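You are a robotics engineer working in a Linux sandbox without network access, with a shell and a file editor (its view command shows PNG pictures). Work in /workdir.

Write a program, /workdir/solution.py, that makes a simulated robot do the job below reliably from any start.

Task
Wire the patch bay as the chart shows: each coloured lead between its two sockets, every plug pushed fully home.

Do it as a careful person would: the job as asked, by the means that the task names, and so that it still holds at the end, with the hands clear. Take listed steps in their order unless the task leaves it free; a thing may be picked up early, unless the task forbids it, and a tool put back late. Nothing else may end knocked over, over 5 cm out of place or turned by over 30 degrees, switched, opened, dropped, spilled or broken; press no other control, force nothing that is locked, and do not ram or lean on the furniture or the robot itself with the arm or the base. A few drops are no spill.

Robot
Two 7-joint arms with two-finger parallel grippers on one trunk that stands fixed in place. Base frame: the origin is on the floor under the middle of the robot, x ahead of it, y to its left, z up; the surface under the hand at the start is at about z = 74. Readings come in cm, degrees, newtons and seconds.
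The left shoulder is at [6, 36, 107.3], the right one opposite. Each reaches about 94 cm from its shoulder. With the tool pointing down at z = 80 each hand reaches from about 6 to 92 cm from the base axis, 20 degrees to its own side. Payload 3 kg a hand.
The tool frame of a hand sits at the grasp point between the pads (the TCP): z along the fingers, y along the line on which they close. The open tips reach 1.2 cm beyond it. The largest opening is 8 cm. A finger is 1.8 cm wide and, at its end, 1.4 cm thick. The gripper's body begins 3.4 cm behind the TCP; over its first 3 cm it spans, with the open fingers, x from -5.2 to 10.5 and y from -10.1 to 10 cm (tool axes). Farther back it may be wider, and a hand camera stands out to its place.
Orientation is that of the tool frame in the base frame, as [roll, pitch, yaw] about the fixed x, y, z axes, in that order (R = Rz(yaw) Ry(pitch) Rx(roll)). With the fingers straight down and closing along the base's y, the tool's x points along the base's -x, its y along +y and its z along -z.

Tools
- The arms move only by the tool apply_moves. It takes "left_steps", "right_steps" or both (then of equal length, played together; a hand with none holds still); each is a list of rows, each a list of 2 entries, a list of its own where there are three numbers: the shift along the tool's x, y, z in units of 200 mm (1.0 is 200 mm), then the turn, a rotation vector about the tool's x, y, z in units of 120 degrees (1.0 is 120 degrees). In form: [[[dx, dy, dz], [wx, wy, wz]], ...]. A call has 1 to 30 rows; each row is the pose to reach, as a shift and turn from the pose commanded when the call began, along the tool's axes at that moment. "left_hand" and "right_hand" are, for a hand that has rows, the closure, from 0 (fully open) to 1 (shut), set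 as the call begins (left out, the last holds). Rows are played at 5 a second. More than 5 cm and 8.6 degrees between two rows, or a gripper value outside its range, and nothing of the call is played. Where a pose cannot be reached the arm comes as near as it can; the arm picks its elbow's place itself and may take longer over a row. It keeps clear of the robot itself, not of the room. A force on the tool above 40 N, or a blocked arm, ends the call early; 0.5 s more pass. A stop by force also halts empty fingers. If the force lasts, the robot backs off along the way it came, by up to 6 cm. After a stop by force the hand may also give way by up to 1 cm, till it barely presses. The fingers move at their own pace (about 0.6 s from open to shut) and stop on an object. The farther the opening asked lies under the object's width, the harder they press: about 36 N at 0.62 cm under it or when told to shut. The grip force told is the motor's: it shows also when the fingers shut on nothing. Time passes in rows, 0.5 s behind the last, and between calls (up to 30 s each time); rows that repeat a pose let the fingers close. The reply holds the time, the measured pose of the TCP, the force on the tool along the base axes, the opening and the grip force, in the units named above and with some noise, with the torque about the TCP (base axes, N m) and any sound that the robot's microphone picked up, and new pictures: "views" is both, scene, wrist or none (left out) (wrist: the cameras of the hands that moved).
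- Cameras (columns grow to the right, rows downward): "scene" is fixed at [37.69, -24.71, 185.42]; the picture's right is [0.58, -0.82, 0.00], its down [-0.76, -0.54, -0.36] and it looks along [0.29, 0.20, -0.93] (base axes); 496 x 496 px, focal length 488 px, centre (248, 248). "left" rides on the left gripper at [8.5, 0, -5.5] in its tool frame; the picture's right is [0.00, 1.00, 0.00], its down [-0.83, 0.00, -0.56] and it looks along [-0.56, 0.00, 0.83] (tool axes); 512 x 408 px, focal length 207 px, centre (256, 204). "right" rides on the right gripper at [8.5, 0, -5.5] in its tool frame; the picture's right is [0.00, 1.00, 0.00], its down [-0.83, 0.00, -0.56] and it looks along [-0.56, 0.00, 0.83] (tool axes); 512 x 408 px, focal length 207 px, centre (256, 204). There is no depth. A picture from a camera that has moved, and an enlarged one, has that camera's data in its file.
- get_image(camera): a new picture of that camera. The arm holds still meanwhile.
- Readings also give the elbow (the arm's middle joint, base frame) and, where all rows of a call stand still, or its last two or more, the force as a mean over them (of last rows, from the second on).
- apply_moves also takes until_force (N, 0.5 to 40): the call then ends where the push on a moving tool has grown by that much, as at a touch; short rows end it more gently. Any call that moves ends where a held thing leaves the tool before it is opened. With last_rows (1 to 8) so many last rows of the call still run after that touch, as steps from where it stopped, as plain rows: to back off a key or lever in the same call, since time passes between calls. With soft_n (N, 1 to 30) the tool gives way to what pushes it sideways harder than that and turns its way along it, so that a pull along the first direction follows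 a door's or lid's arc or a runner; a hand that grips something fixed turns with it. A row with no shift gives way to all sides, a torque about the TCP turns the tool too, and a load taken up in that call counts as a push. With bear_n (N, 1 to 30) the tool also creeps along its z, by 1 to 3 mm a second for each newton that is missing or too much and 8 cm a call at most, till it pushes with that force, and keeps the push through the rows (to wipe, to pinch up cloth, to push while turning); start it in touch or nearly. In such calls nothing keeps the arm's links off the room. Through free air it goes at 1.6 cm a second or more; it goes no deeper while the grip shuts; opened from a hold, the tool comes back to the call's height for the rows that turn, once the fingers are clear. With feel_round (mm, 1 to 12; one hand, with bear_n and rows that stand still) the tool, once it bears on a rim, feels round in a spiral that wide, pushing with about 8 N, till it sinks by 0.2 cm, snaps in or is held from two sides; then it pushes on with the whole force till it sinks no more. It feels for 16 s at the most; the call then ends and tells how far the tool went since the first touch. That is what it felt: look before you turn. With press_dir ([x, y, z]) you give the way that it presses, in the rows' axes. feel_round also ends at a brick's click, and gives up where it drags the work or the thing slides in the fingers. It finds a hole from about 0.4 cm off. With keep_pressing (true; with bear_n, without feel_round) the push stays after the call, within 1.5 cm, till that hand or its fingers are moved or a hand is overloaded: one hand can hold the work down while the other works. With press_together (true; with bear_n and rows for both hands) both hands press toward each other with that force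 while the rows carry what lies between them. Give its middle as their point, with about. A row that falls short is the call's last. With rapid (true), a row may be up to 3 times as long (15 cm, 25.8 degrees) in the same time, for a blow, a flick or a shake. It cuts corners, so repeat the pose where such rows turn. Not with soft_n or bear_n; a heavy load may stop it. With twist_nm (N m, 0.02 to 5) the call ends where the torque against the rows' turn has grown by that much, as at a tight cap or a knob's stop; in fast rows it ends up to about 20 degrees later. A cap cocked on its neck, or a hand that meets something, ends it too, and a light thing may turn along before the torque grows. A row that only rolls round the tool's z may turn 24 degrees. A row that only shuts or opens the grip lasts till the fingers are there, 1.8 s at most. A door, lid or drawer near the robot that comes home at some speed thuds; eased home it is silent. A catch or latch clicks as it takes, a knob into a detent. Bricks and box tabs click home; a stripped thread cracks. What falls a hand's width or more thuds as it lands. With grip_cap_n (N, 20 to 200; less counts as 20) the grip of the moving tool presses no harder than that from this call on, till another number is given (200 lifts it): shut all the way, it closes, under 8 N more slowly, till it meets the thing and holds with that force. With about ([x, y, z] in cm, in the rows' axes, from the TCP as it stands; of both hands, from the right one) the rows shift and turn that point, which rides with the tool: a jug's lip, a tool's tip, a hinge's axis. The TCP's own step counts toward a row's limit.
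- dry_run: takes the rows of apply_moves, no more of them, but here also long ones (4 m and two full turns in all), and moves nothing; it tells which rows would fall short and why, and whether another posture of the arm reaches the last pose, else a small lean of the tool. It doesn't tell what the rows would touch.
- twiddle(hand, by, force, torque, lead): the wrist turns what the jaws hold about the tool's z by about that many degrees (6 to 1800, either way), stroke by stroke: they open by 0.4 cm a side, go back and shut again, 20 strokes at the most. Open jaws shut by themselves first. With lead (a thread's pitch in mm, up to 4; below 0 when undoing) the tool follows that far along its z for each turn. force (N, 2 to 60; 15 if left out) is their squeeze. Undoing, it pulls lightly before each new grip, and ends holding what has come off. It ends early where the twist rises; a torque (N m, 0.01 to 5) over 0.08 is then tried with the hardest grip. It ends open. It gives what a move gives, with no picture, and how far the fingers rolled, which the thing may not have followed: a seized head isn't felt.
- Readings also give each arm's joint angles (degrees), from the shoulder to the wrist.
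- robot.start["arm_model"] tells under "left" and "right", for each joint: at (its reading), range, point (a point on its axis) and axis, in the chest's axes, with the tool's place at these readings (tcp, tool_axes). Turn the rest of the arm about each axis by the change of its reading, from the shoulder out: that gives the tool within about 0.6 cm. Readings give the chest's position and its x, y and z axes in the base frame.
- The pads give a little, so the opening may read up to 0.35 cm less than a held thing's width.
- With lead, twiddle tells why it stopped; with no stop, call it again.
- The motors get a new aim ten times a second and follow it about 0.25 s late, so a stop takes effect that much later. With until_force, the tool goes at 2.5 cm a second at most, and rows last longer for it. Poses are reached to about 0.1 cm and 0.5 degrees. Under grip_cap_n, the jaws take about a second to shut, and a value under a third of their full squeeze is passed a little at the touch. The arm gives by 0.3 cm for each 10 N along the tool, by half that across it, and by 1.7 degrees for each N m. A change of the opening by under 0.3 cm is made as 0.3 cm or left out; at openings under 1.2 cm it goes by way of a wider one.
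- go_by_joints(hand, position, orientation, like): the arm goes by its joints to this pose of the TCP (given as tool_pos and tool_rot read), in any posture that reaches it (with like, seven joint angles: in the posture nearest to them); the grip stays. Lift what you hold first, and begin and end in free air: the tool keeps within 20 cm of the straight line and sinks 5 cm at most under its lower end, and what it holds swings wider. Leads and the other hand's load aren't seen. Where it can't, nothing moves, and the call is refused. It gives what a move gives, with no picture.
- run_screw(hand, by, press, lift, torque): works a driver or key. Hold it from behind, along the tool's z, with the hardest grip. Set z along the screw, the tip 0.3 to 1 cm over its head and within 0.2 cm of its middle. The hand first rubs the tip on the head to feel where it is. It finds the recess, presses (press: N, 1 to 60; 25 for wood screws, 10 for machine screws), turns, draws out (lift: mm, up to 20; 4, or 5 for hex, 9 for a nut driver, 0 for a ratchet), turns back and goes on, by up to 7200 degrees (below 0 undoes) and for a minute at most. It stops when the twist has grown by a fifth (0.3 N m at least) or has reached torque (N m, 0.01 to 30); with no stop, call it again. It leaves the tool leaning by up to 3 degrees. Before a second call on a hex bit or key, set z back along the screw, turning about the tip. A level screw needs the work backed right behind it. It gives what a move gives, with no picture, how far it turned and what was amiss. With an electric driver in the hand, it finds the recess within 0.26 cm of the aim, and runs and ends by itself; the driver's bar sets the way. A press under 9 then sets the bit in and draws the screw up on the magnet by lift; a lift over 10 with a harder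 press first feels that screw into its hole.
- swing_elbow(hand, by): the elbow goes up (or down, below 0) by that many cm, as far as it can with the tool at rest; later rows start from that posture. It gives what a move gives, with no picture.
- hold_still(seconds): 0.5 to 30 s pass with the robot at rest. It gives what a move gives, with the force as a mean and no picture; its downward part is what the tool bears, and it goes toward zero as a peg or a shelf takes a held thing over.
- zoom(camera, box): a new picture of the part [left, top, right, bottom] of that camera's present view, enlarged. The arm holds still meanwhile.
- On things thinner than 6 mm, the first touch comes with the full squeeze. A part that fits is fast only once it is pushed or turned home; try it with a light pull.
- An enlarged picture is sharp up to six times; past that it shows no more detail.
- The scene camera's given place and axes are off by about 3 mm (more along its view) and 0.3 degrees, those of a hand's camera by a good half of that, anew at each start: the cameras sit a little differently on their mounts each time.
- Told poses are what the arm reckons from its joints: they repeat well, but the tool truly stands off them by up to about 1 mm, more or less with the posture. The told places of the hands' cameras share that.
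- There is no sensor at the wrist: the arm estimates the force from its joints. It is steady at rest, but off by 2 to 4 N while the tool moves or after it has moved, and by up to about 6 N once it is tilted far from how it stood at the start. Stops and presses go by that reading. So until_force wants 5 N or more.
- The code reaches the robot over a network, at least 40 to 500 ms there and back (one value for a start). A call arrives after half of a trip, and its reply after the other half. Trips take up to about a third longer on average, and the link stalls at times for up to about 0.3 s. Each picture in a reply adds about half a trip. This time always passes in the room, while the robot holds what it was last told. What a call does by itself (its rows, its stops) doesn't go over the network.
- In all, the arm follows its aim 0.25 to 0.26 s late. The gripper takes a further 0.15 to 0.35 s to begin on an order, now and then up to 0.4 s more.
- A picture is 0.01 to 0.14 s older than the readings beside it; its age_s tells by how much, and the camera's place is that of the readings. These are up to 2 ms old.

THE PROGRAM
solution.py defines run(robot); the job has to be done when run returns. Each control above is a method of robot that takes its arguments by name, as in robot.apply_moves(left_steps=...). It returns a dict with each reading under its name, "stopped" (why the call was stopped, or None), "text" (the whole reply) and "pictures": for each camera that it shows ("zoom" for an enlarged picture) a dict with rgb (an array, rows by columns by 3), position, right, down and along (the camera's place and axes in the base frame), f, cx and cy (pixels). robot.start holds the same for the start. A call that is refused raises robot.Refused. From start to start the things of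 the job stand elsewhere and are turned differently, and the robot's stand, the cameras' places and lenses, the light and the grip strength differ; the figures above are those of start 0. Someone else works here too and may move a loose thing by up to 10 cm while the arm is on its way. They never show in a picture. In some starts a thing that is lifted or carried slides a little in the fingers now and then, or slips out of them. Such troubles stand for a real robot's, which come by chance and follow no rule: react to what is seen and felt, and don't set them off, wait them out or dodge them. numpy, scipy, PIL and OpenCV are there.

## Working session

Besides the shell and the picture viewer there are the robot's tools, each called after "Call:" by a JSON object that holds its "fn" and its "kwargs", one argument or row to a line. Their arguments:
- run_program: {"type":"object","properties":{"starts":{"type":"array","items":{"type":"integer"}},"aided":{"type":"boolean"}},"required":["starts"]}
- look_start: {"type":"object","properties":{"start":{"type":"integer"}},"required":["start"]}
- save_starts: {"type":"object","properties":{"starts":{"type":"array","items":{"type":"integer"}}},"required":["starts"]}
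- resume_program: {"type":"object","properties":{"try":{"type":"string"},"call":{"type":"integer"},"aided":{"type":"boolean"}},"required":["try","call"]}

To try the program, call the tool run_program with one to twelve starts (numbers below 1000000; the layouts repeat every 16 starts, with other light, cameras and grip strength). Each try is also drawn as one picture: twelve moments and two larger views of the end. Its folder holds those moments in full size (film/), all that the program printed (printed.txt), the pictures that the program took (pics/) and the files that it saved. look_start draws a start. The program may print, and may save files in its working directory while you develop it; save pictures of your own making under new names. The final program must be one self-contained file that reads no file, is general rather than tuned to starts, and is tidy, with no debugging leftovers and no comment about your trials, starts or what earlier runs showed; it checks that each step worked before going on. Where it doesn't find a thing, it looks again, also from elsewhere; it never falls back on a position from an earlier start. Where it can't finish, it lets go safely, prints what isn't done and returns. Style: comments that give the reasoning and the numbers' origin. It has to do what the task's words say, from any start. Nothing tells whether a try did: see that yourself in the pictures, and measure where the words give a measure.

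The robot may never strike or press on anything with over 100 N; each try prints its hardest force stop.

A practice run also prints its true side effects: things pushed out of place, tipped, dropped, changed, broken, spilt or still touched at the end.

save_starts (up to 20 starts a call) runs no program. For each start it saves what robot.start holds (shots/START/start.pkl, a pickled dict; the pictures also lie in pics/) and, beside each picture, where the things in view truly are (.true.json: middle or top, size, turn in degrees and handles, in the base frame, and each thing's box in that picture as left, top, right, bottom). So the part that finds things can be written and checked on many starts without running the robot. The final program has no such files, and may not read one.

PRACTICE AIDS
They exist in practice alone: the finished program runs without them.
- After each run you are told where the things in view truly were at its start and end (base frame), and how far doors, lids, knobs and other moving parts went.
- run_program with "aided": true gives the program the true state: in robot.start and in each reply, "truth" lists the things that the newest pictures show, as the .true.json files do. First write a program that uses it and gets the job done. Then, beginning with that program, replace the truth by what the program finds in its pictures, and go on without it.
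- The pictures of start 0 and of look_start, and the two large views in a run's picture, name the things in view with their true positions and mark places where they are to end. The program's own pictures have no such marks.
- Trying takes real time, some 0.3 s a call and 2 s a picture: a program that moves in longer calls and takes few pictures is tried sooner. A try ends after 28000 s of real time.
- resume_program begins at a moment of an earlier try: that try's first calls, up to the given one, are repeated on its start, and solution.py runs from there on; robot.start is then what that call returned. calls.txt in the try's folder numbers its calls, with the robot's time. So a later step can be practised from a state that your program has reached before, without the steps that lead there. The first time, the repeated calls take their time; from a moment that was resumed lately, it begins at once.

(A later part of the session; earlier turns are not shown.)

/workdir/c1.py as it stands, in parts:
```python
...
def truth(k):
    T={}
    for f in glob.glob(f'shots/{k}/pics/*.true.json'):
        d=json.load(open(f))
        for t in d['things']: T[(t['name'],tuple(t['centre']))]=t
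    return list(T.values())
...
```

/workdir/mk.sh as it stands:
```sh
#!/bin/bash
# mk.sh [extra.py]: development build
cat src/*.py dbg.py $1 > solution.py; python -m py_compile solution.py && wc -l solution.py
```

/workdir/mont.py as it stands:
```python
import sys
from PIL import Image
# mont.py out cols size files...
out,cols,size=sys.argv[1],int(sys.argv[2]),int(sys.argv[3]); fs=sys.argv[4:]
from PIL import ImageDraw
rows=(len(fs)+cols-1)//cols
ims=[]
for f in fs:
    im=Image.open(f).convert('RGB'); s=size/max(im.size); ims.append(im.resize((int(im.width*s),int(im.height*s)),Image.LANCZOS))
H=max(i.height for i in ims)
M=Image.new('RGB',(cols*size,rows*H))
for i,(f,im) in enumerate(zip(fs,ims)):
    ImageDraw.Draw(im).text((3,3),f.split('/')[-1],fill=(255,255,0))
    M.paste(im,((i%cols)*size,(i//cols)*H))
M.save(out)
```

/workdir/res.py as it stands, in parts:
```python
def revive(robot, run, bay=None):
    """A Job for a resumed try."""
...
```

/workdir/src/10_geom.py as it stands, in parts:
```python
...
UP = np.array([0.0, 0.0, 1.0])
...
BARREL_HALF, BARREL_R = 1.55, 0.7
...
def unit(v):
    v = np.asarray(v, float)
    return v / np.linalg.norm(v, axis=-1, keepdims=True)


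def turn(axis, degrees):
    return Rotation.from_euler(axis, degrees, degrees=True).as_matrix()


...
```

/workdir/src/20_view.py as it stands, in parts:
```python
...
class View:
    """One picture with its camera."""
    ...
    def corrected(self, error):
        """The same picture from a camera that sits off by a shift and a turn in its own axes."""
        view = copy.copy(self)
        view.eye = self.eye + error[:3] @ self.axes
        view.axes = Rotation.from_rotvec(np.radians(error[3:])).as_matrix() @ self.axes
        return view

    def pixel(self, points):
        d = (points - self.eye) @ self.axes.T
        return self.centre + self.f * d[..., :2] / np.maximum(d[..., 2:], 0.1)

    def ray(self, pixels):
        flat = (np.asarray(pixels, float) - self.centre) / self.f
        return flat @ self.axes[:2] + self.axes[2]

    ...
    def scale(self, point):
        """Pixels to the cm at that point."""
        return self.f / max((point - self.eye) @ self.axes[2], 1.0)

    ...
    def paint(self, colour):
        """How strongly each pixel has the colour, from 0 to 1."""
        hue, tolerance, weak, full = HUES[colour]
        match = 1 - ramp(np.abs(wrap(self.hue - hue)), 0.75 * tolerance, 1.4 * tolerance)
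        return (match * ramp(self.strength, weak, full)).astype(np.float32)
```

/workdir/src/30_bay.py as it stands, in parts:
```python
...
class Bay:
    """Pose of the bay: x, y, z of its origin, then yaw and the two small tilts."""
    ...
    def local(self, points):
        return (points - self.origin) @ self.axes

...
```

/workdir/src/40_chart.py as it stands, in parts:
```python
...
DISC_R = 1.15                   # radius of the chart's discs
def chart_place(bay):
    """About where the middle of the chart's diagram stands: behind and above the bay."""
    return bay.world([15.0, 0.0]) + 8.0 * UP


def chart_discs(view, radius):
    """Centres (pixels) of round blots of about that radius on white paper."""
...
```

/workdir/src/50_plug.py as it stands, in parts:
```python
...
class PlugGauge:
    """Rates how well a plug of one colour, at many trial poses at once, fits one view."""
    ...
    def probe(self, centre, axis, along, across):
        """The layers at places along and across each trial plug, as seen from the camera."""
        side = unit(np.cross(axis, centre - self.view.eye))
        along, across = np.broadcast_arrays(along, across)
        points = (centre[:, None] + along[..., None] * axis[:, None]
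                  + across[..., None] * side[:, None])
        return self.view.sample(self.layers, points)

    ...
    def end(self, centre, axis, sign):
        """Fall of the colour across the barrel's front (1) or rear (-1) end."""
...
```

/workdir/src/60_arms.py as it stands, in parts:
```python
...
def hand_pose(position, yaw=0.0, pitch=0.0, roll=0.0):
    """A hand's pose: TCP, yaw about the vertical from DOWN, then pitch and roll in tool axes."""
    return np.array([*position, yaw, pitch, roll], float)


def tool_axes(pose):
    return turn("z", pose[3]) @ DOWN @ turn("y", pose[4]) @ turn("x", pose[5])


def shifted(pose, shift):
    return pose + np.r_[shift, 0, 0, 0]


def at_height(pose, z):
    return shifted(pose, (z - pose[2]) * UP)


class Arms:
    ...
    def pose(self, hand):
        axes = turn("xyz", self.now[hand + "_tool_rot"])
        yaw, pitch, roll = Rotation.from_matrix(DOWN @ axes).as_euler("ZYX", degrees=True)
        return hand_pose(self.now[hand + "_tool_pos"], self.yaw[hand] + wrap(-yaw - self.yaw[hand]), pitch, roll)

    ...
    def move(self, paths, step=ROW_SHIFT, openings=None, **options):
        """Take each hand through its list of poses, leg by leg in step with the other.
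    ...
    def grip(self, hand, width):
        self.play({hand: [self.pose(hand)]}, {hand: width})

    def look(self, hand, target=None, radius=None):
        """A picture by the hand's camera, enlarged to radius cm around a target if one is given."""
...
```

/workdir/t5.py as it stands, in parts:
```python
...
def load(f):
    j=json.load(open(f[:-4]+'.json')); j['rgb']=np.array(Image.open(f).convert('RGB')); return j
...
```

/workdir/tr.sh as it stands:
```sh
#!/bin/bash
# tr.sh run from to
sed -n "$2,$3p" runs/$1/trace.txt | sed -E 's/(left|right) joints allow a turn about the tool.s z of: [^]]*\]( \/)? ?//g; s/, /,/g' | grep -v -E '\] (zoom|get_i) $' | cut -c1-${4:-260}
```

```bash
cd /workdir/runs/016_start16; python ../../mont.py /workdir/v/a.png 3 560 c0*.jpg; cd ../..; ./tr.sh 016_start16 1 20 120
```

```text
[1 474.3s] apply | r [58.0,-15.9,88.0,90.0,-44.8,-0.2] w8.00 F[-3,3,0] J[-59,56,69,132,-14,24,-80] 
[3 478.1s] apply | r [41.9,-6.0,90.0,39.9,-50.5,-0.2] w8.00 F[-2,1,1] J[-64,77,80,156,-146,50,78] 
[5 479.3s] apply | l [68.3,4.8,81.6,-3.2,7.6,-0.2] w2.48 F[0,1,3] J[38,50,-16,82,18,58,13] 
[7 480.5s] apply | l [68.2,4.8,85.5,-3.2,7.6,-0.3] w2.48 F[-1,0,-2] J[39,46,-16,83,17,61,14] 
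[9 481.8s] apply | l [68.3,5.0,88.9,-3.2,6.7,-0.2] w2.48 F[3,0,-14] J[39,42,-17,84,16,62,14] 
```

View /workdir/v/a.png

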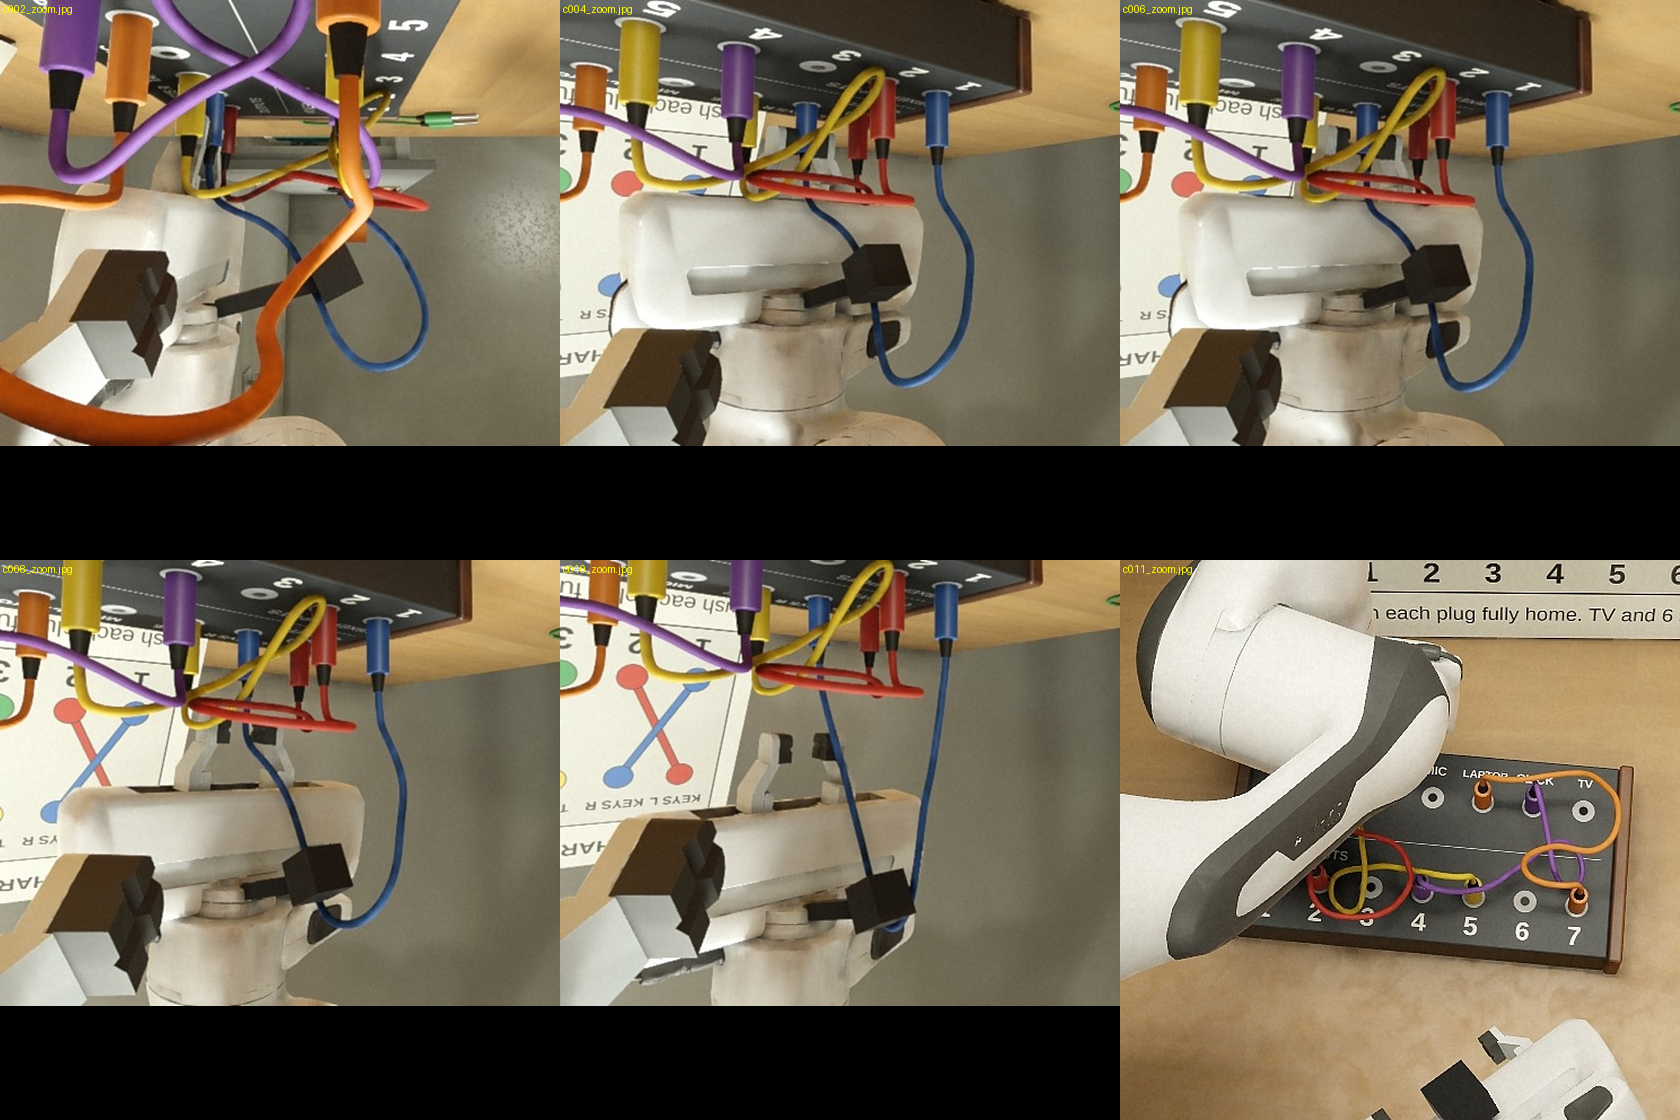

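```bash
cd /workdir && cat c1.py | head -20; python - <<'EOF'
import json,glob
for k in range(3):
    for f in sorted(glob.glob(f'shots/{k}/pics/*scene.true.json')):
        t=json.load(open(f))
        for o in (t if isinstance(t,list) else t.get('things',t)):
            if 'plug' not in str(o)[:40] and 'lead' not in str(o)[:40]: print(k,str(o)[:260])
EOF
```

```text
import pickle,json,glob,numpy as np,cv2
from base import *
def truth(k):
    T={}
    for f in glob.glob(f'shots/{k}/pics/*.true.json'):
        d=json.load(open(f))
        for t in d['things']: T[(t['name'],tuple(t['centre']))]=t
    return list(T.values())
if __name__=='__main__':
  for s in range(16,28):
    T=truth(s-16)
    for nm in ('left_side','right_side'):
        c=pickle.load(open(f'runs/009_start{s}/{nm}.pkl','rb')); im=c['rgb'].astype(float)
        wood=np.median(im[20:240,100:400].reshape(-1,3),0); palm=np.median(im[392:404,100:400].reshape(-1,3),0)
        out=[]
        seen=set()
        for t in T:
            if not t['name'].endswith('plug') or t['name'] in seen: continue
            lead=[l for l in T if l['name']==t['name'].replace('plug','patch lead')][0]
            C=np.array(t['centre']); e=min(np.array(lead['corners']),key=lambda q:abs(np.linalg.norm(q-C)-3.4)); a=unit(C-e)
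```

```bash
cd /workdir && python - <<'EOF'
from c1 import *
print(sorted({t['name'] for k in range(16) for t in truth(k)}))
EOF
cat > t6.py <<'EOF'
import pickle, glob, numpy as np
from PIL import Image
exec(''.join(open(f).read() for f in sorted(glob.glob('src/[123456]*.py'))))
np.set_printoptions(precision=1,suppress=True,linewidth=170)
def say(*a): pass
def cview(run,n):
    s=pickle.load(open(f'runs/{run}/c{n:03d}.pkl','rb')); f=glob.glob(f'runs/{run}/c{n:03d}_*.jpg')[0]
    s['pic']['rgb']=np.array(Image.open(f)); v=View(s['pic'])
    if s['camera']!='scene': v=v.corrected(s['err'][s['camera']])
    v.rgb=s['pic']['rgb']; v.pose=s['pose']
    return v
if __name__=='__main__':
  for run,bx in (('015_start16',Bay([63.1,-3.15,78.9,-3.2,0,0])),('015_start21',Bay([67.5,-8.1,78.9,3.5,0,0]))):
    vs=[cview(run,8),cview(run,9)]
    import json
    j=json.load(open(f'runs/{run}/pics/000_scene.json')); j['rgb']=np.array(Image.open(f'runs/{run}/pics/000_scene.png').convert('RGB')); sc=View(j)
    for v in vs:
      for colour in ('red','green','orange'):
        pts=[]
        for w in (sc,v):
            d=chart_discs(w,DISC_R*w.scale(chart_place(bx)))
            d=[q for q in d if w.paint(colour)[int(q[1]),int(q[0])]>.6]
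            d=sorted(d,key=lambda q:unit(w.ray(q))[2]); pts.append(d)
        if len(pts[0])==len(pts[1])==2:
          for a,b in zip(*pts):
            ra,rb=unit(sc.ray(a)),unit(v.ray(b)); t=np.linalg.lstsq(np.array([ra,-rb]).T,v.eye-sc.eye,rcond=None)[0]
            print(run,colour,bx.local(sc.eye+t[0]*ra))
EOF
python t6.py
```

```text
['blue patch lead', 'blue plug', 'green patch lead', 'green plug', 'orange patch lead', 'orange plug', 'purple patch lead', 'red patch lead', 'red plug', 'yellow patch lead', 'yellow plug']
015_start16 red [24.6  3.   4.1]
015_start16 red [29.   8.8 12.9]
015_start16 green [25.2 -2.1  4. ]
015_start16 green [31.  -6.9 12.8]
015_start16 red [24.6  3.   4.1]
015_start16 red [28.9  8.8 13.1]
015_start16 green [25.3 -2.1  3.9]
015_start16 green [31.  -6.9 12.7]
015_start21 green [22.7 -2.1  4. ]
015_start21 green [27.1 -7.7 12.9]
015_start21 green [22.8 -2.1  3.8]
015_start21 green [27.3 -7.7 12.7]
```

```bash
cd /workdir && cat > e21.py <<'EOF'
def run(robot):
    job = revive(robot, '015_start16'); arms = job.arms
    p = arms.pose('left')
    arms.move({'right': [hand_pose([42, -6, 98], 40, -50), hand_pose([42, -6, 90], 40, -50)]}, openings={'right': 8})
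    arms.grip('left', 2.5)
    low = shifted(p, 3.5 * UP); low[4] = 0
    def snap(): arms.look('right', p[:3] + [-5, 0, 8], 15)
    for name, yaw, back in TESTS:
        q = low + [back, 0, 0, yaw, 0, 0]
        arms.move({'left': [low, q]}, step=2.0); snap()
        t = arms.move({'left': [at_height(q, 97)]}, step=0.5, until_force=6); snap()
        say(name, t, arms.pose('left'), arms.now['left_force'], arms.now['left_moment'])
        if not t: break
        arms.move({'left': [q]}, step=2.0)
TESTS = [('plain', 0, 0), ('wrong', -35, 0), ('back', 0, 5), ('right', 35, 0)]
EOF
cat res.py e21.py > x.py; ./mk.sh x.py
```

```text
1349 solution.py
```

Call:
{"fn": "resume_program", "kwargs": {
  "try": "runs/015_start16",
  "call": 241
}}

```text
start 16: the program ran to its end; ended at 496 s after 17 calls; force stops 0; side effects: none; picture: runs/017_start16/film.png
truly, at the start (base frame, cm): red patch lead middle [63.5, 25.5, 74.3]; red plug middle [52.3, 28.7, 74.7], turned -66.0 degrees; red plug middle [51.9, 24.5, 74.7], turned -88.0 degrees; blue patch lead middle [79.0, -49.1, 74.3]; blue plug middle [70.3, -41.5, 74.7], turned -20.0 degrees; blue plug middle [68.1, -45.1, 74.7], turned 50.0 degrees; yellow patch lead middle [69.8, -24.8, 74.3]; yellow plug middle [58.2, -23.5, 74.7], turned 62.0 degrees; yellow plug middle [58.5, -27.7, 74.7], turned 83.0 degrees; green patch lead middle [59.6, 38.9, 74.3]; green plug middle [47.9, 38.5, 74.7], turned 80.0 degrees; green plug middle [48.9, 34.4, 74.7], turned -66.0 degrees; orange patch lead middle [79.5, -33.0, 74.3]; orange plug middle [69.1, -30.2, 74.7], turned 97.0 degrees; orange plug middle [70.1, -34.3, 74.7], turned 98.0 degrees; purple patch lead middle [57.7, 14.4, 74.4]
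truly, at the end (base frame, cm): red patch lead middle [60.6, 3.4, 84.7]; red plug middle [67.8, 8.9, 79.5], turned -63.0 degrees; red plug middle [59.6, 5.3, 79.5], turned -3.0 degrees; blue patch lead middle [61.4, 6.9, 90.2]; blue plug middle [67.6, 4.8, 79.5], turned -169.0 degrees; blue plug middle [59.8, 9.4, 79.5], turned -6.0 degrees; yellow patch lead middle [60.6, 0.2, 82.9]; yellow plug middle [58.9, -7.0, 79.5], turned -8.0 degrees; yellow plug middle [67.4, 0.7, 79.5], turned 97.0 degrees; green patch lead middle [59.6, 38.9, 74.3]; green plug middle [47.9, 38.5, 74.7], turned 80.0 degrees; green plug middle [48.9, 34.4, 74.7], turned -66.0 degrees; orange patch lead middle [62.7, -13.4, 86.9]; orange plug middle [58.5, -15.2, 79.5], turned -5.0 degrees; orange plug middle [66.9, -7.5, 79.5], turned 178.0 degrees; purple patch lead middle [61.3, -10.7, 82.4]
```

```bash
cd /workdir/runs/017_start16; cat log.txt; python ../../mont.py /workdir/v/a.png 4 400 c0*.jpg; cd ../..; ./tr.sh 017_start16 1 40 200
```

```text
[6 480s] plain True [68.38  4.8  89.05 -3.2  -0.4  -0.2 ] [2.0, -0.2, -4.4] [0.04, -0.34, 0.06]
[11 486s] wrong True [ 68.3    4.73  88.56 -38.    -0.6   -0.5 ] [0.7, -0.9, -2.1] [0.1, -0.16, 0.02]
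[17 496s] back False [73.3   4.74 97.01 -3.3   0.   -0.2 ] [0.9, 0.9, 0.2] [-0.03, -0.03, -0.06]
[1 475.0s] apply | r [42.0,-6.0,90.0,39.9,-50.0,0.1] w8.00 F[-1,1,0] J[-63,70,80,155,-145,47,83] 
[2 476.1s] apply | l [68.3,4.7,81.6,-3.2,7.6,-0.3] w2.48 F[1,-2,1] J[38,50,-16,82,18,58,13] 
[3 477.3s] apply | l [68.3,4.8,85.0,-3.2,-0.2,-0.3] w2.48 F[0,0,-2] J[42,43,-18,91,16,48,14] 
[5 480.1s] apply | l [68.4,4.8,89.0,-3.2,-0.4,-0.2] w2.48 F[2,0,-4] J[42,39,-19,91,14,52,15] stopped in row 11 (left hand): the force on the tool changed by as much as was asked; the commanded pose no
[7 481.4s] apply | l [68.1,4.7,85.1,-3.3,0.5,-0.5] w2.48 F[0,-1,0] J[41,43,-17,91,15,50,15] 
[8 483.3s] apply | l [68.3,4.9,85.0,-38.2,-0.1,-0.0] w2.48 F[-1,0,0] J[35,42,-10,92,9,48,-17] 
[10 485.9s] apply | l [68.3,4.7,88.6,-38.0,-0.6,-0.5] w2.48 F[1,-1,-2] J[36,38,-11,92,8,50,-16] stopped in row 10 (left hand): the force on the tool changed by as much as was asked; the commanded pose
[12 487.1s] apply | l [68.2,4.8,85.1,-38.1,0.5,-0.2] w2.48 F[0,1,0] J[35,42,-10,91,8,48,-16] 
[13 489.4s] apply | l [73.3,4.8,85.0,-3.3,0.0,-0.2] w2.48 F[-1,0,-1] J[36,51,-15,76,14,55,15] 
[15 492.7s] apply | l [73.3,4.7,91.5,-3.3,0.0,-0.2] w2.48 F[0,0,-1] J[36,45,-16,75,12,61,16] 
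[16 495.6s] apply | l [73.3,4.7,97.0,-3.3,0.0,-0.2] w2.48 F[1,1,0] J[36,42,-16,73,11,67,16] 
```

View /workdir/v/a.png

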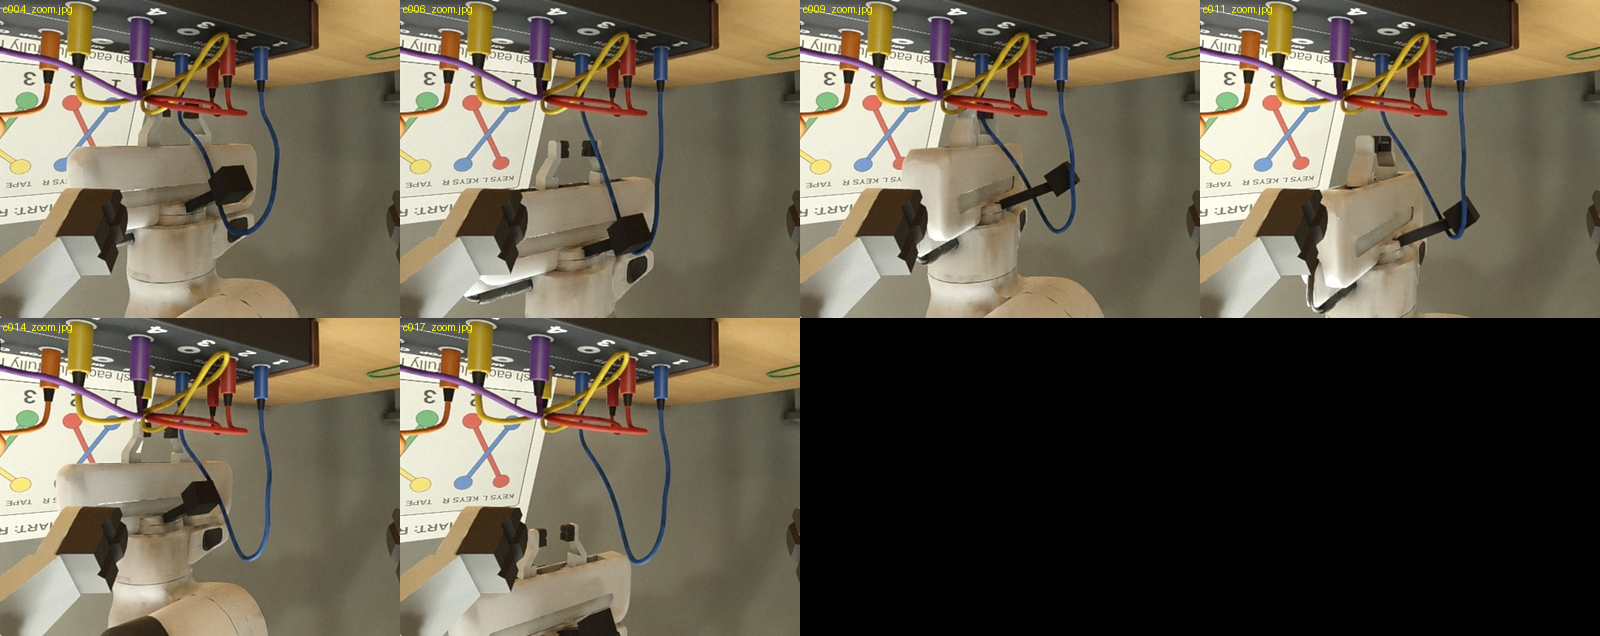

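```bash
cd /workdir && cat > t7.py <<'EOF'
exec(open('t6.py').read().split("if __name__")[0])
import re
np.set_printoptions(precision=2,suppress=True,linewidth=190)
def cases(run):
    colour=None; held=None
    for l in open(f'runs/{run}/log.txt'):
        n=int(l[1:].split()[0])
        if '=====' in l: colour=l.split()[3]
        if '] held' in l: held=np.array(re.findall(r'-?\d+\.\d*',l.split('held')[1])[:3],float)
        if '] bay' in l and held is not None and held[2]>45:
            yield n,colour,held; held=None
ims=[]
for run in sys.argv[1:] if (sys:=__import__('sys')).argv[1:] else ('015_start16','015_start21'):
    for n,colour,held in cases(run):
        v=cview(run,n); hand='left' if np.linalg.norm(v.eye-v.pose['left'][:3])<12 else 'right'
        pose=v.pose[hand]; R=tool_axes(pose)
        a=np.radians(held[2]); axis=np.array([np.cos(a),0,np.sin(a)]); centre=held[0]*np.cross(axis,[0,1,0])+held[1]*axis
        piv=np.arange(-20,21,2.); T=np.array([turn('y',p) for p in piv])
        C=pose[:3]+(T@centre)@R.T; A=(T@axis)@R.T
        g=PlugGauge(v,colour,pose[:3],0.12)
        def corner(along):
            cosine=np.abs((unit(C-v.eye)*A).sum(1,keepdims=True)); sl=cosine/np.sqrt(1-cosine**2)
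            xs=np.array([-.55,-.4,.4,.55]); e=BARREL_HALF+sl*np.sqrt(.49-xs**2)
            return (g.probe(C,A,e-.2,xs)-g.probe(C,A,e+.2,xs))[...,0]
        f=corner(1); f=np.maximum(f[:,:2].mean(1),f[:,2:].mean(1))
        print(run[-2:],n,colour,piv[f.argmax()],f.max().round(2),f[10].round(2),'|',piv[g.end(C,A,-1).argmax()],g.end(C,A,-1).max().round(2))
        im=cv2.resize(v.rgb[180:380,196:316],None,fx=2,fy=2,interpolation=cv2.INTER_CUBIC)
        for al in (-2.75,-1.55,1.55,4.55):
            u=(v.pixel(C[10]+al*A[10])-[196,180])*2+.5; cv2.circle(im,tuple(u.astype(int)),2,(0,255,255),-1)
        ims.append(im)
while len(ims)%7: ims.append(ims[0]*0)
Image.fromarray(np.vstack([np.hstack(ims[i:i+7]) for i in range(0,len(ims),7)])).save('v/a.png')
EOF
sed -i 's/^for run in sys.argv.*/import sys\nfor run in sys.argv[1:] or ("015_start16","015_start21"):/' t7.py; python t7.py
```

```text
16 34 purple 4.0 0.83 0.66 | 10.0 0.33
16 55 purple 6.0 0.6 0.26 | -20.0 0.23
16 80 yellow 2.0 0.76 0.64 | 20.0 0.84
16 103 yellow 2.0 0.77 0.65 | 10.0 0.34
16 126 orange -2.0 0.68 0.67 | 20.0 0.54
16 147 orange 4.0 0.64 0.51 | 12.0 0.42
16 170 red 6.0 0.83 0.51 | 2.0 0.3
16 191 red -4.0 0.61 0.4 | 20.0 0.33
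16 216 blue 4.0 0.64 0.51 | 6.0 0.3
16 239 blue -2.0 0.54 0.51 | 6.0 0.31
21 33 red 6.0 0.76 0.43 | 20.0 0.4
21 54 red -6.0 0.59 0.22 | 20.0 0.64
21 79 purple 4.0 0.82 0.69 | 20.0 0.72
21 114 purple -2.0 0.66 0.63 | 8.0 0.33
21 139 yellow 4.0 0.55 0.45 | 4.0 0.21
21 166 yellow 2.0 0.76 0.69 | 20.0 0.73
21 189 yellow 2.0 0.79 0.68 | 20.0 0.4
21 227 orange -6.0 0.66 0.27 | 4.0 0.19
```

View /workdir/v/a.png

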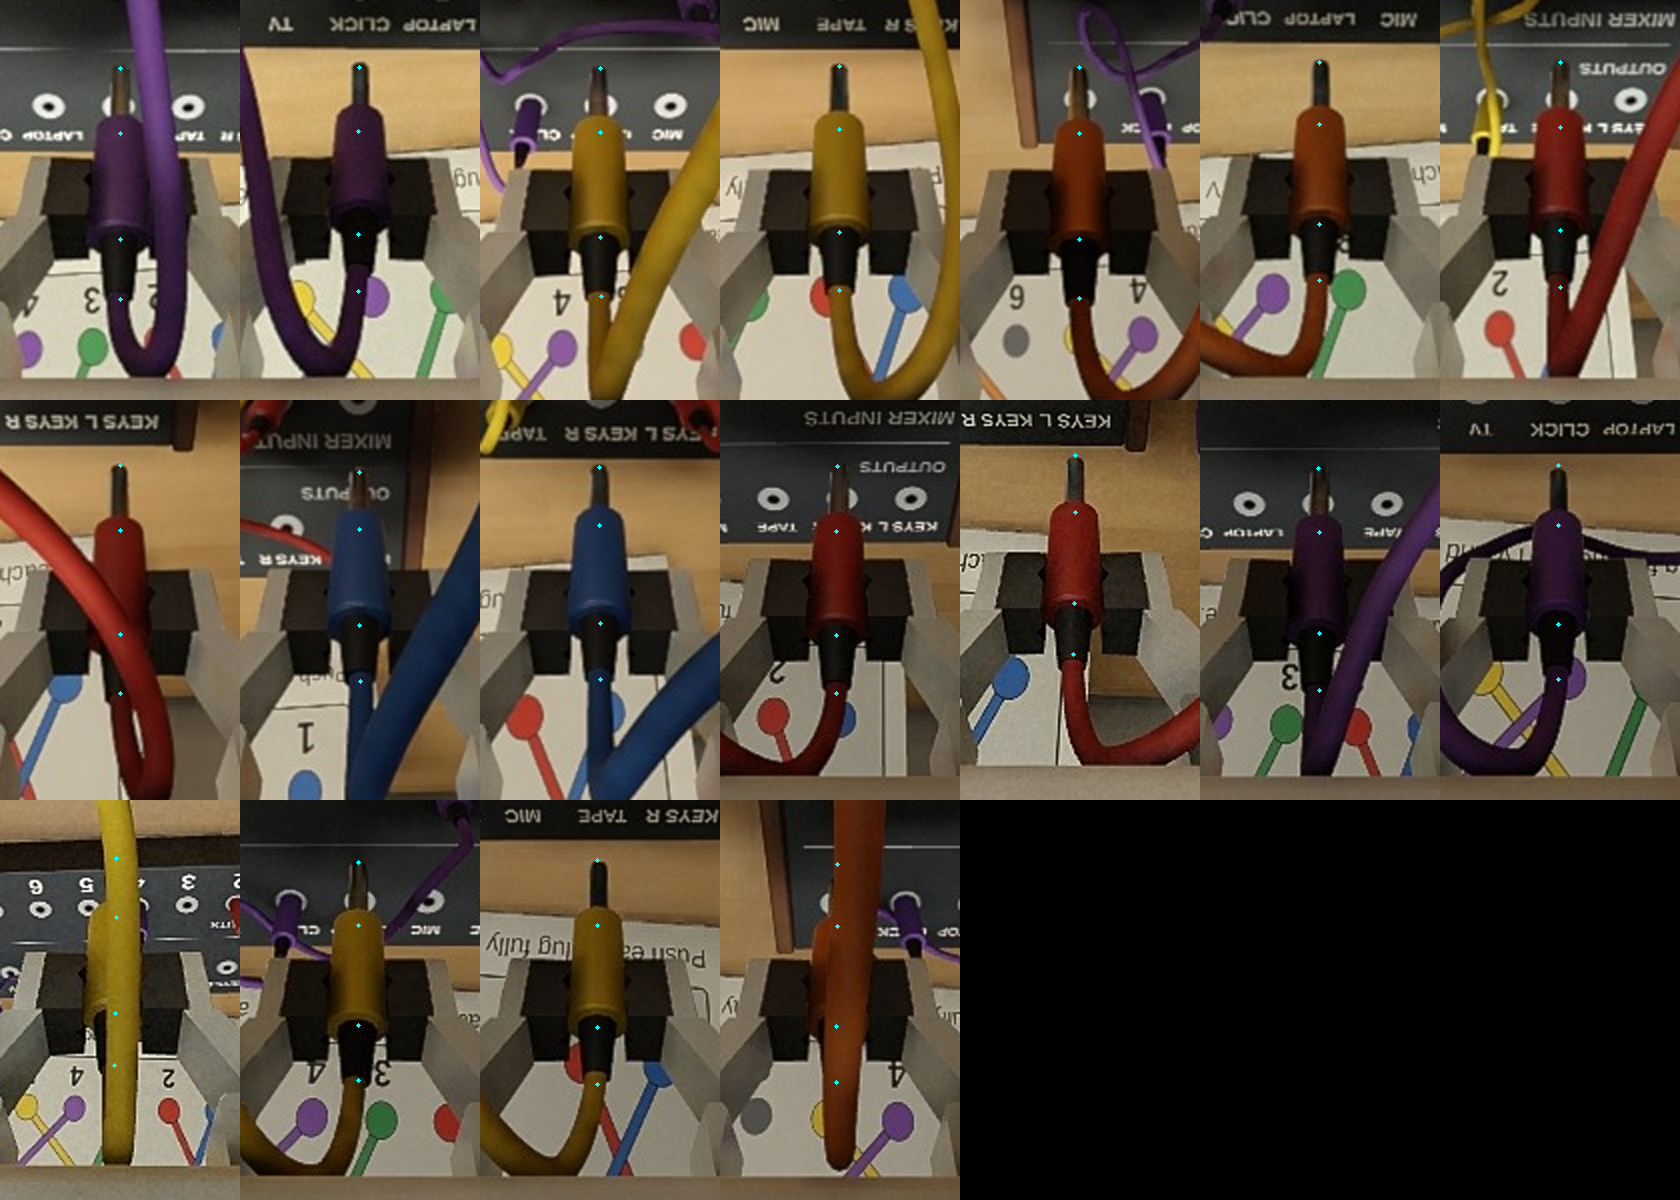

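```bash
cd /workdir && ls && wc -l src/*.py dbg.py res.py && cat mk.sh && cat dbg.py res.py
```

```text
__pycache__
base.py
c1.py
c2.py
dbg.py
e1.py
e10.py
e11.py
e2.py
e20.py
e21.py
e3.py
e4.py
e5.py
e6.py
e7.py
e8.py
e9.py
h1.py
m1.py
m2.py
mk.sh
mont.py
pics
res.py
runs
shots
solution.py
src
start0
summ.py
t1.py
t2.py
t3.py
t4.py
t5.py
t6.py
t7.py
tr.sh
v
x.py
   72 src/10_geom.py
   65 src/20_view.py
  162 src/30_bay.py
   63 src/40_chart.py
  235 src/50_plug.py
  140 src/60_arms.py
  543 src/70_job.py
   33 dbg.py
   21 res.py
 1334 total
#!/bin/bash
# mk.sh [extra.py]: development build
cat src/*.py dbg.py $1 > solution.py; python -m py_compile solution.py && wc -l solution.py

import pickle
np.set_printoptions(precision=2, suppress=True, linewidth=200)
CLOCK = [0, 0.0]
def say(*a):
    with open('log.txt', 'a') as f: print('[%d %.0fs]' % tuple(CLOCK), *a, file=f)
def TRACE(arms, name, arguments, reply):
    CLOCK[:] = CLOCK[0] + 1, arms.now['time']
    with open('trace.txt', 'a') as f:
        line = '[%d %.1fs] %s' % (*CLOCK, name[:5])
        for h in HANDS:
            if h + '_steps' in arguments or arguments.get('hand') == h:
                line += ' | %s %s w%.2f F%s J%s' % (h[0], arms.pose(h).round(1).tolist(), arms.width(h), np.round(arms.now[h + '_force']).astype(int).tolist(), np.round(arms.now[h + '_joint angles']).astype(int).tolist())
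        extra = [l for l in reply['text'].split('\n') if l and not l.startswith(('left_', 'right_', 'chest', 'time'))]
        print(line, ' / '.join(extra)[:200] if name not in ('zoom', 'get_image') else '', file=f)
    for key, p in reply.get('pictures', {}).items():
        cv2.imwrite('c%03d_%s.jpg' % (CLOCK[0], key), p['rgb'][..., ::-1], [1, 92])
        pickle.dump({'pic': {k: v for k, v in p.items() if k != 'rgb'}, 'pose': {h: arms.pose(h) for h in HANDS}, 'err': arms.camera_error, 'camera': arguments.get('camera')}, open('c%03d.pkl' % CLOCK[0], 'wb'))
def SNAP(job, hand):
    if job.arms.width(hand) > 1.37 or job.arms.width(hand) < 1.2:
        job.arms.look(hand); job.arms.look(OTHER[hand])
def HOOK(job, colour):
    if colour is None:
        for y in (7, -7):
            hand = 'left' if y > 0 else 'right'
            job.travel(hand, hand_pose(job.bay.origin + [-9, y, 19], 0, -20), 8)
            job.arms.look(hand, job.bay.origin, 14)
            job.travel(hand, hand_pose(job.bay.origin + [2, y, 19], 0, 0), 8)
            job.arms.look(hand, job.bay.origin, 14)
        job.arms.move({hand: job.way(hand, job.parking(hand)) for hand in HANDS})
        job.arms.call('zoom', camera='scene', box=[100, 100, 400, 400])
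        pickle.dump((job.bay.pose, job.marks, job.seated), open('final.pkl', 'wb'))
    return False

def revive(robot, run, bay=None):
    """A Job for a resumed try."""
    from PIL import Image
    d = '/workdir/runs/' + run + '/'
    job = Job.__new__(Job); arms = job.arms = Arms.__new__(Arms)
    arms.robot = robot; arms.now = dict(robot.start); arms.yaw = {h: 0.0 for h in HANDS}
    arms.first_view, arms.first_pose = {}, {}
    for h, n in (('left', 2), ('right', 3)):
        s = pickle.load(open(d + 'c%03d.pkl' % n, 'rb')); s['pic']['rgb'] = np.array(Image.open(d + 'c%03d_%s.jpg' % (n, h)))
        arms.first_view[h] = View(s['pic']); arms.first_pose[h] = s['pose'][h]
    arms.camera_error = pickle.load(open(d + 'c011.pkl', 'rb'))['err']
    arms.shoulder = {h: np.array([6, 36 * SIDE[h], 0.]) for h in HANDS}
    s = pickle.load(open(d + 'c011.pkl', 'rb')); s['pic']['rgb'] = np.array(Image.open(d + 'c011_zoom.jpg'))
    view = View(s['pic']).corrected(arms.camera_error['left'])
    job.bay, _ = search_bay(view, Bay([*(s['pose']['left'][:3] + [2, 0, -15]), 0, 0, 0]), ring_marks())
    job.marks = ring_marks() + print_marks(view, job.bay)
    job.chart = {'blue': [(-1, 1), (1, 2)], 'red': [(-1, 2), (1, 1)], 'green': [(-1, 3), (1, 4)], 'purple': [(-1, 4), (1, 6)], 'yellow': [(-1, 5), (1, 3)], 'orange': [(-1, 7), (1, 5)]}
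    job.loose = {c: [] for c in job.chart}; job.expected = {}; job.seated = {}; job.shunned = []
    if not all(h + '_tool_pos' in arms.now for h in HANDS): arms.call('hold_still', seconds=0.5)
    return job
```

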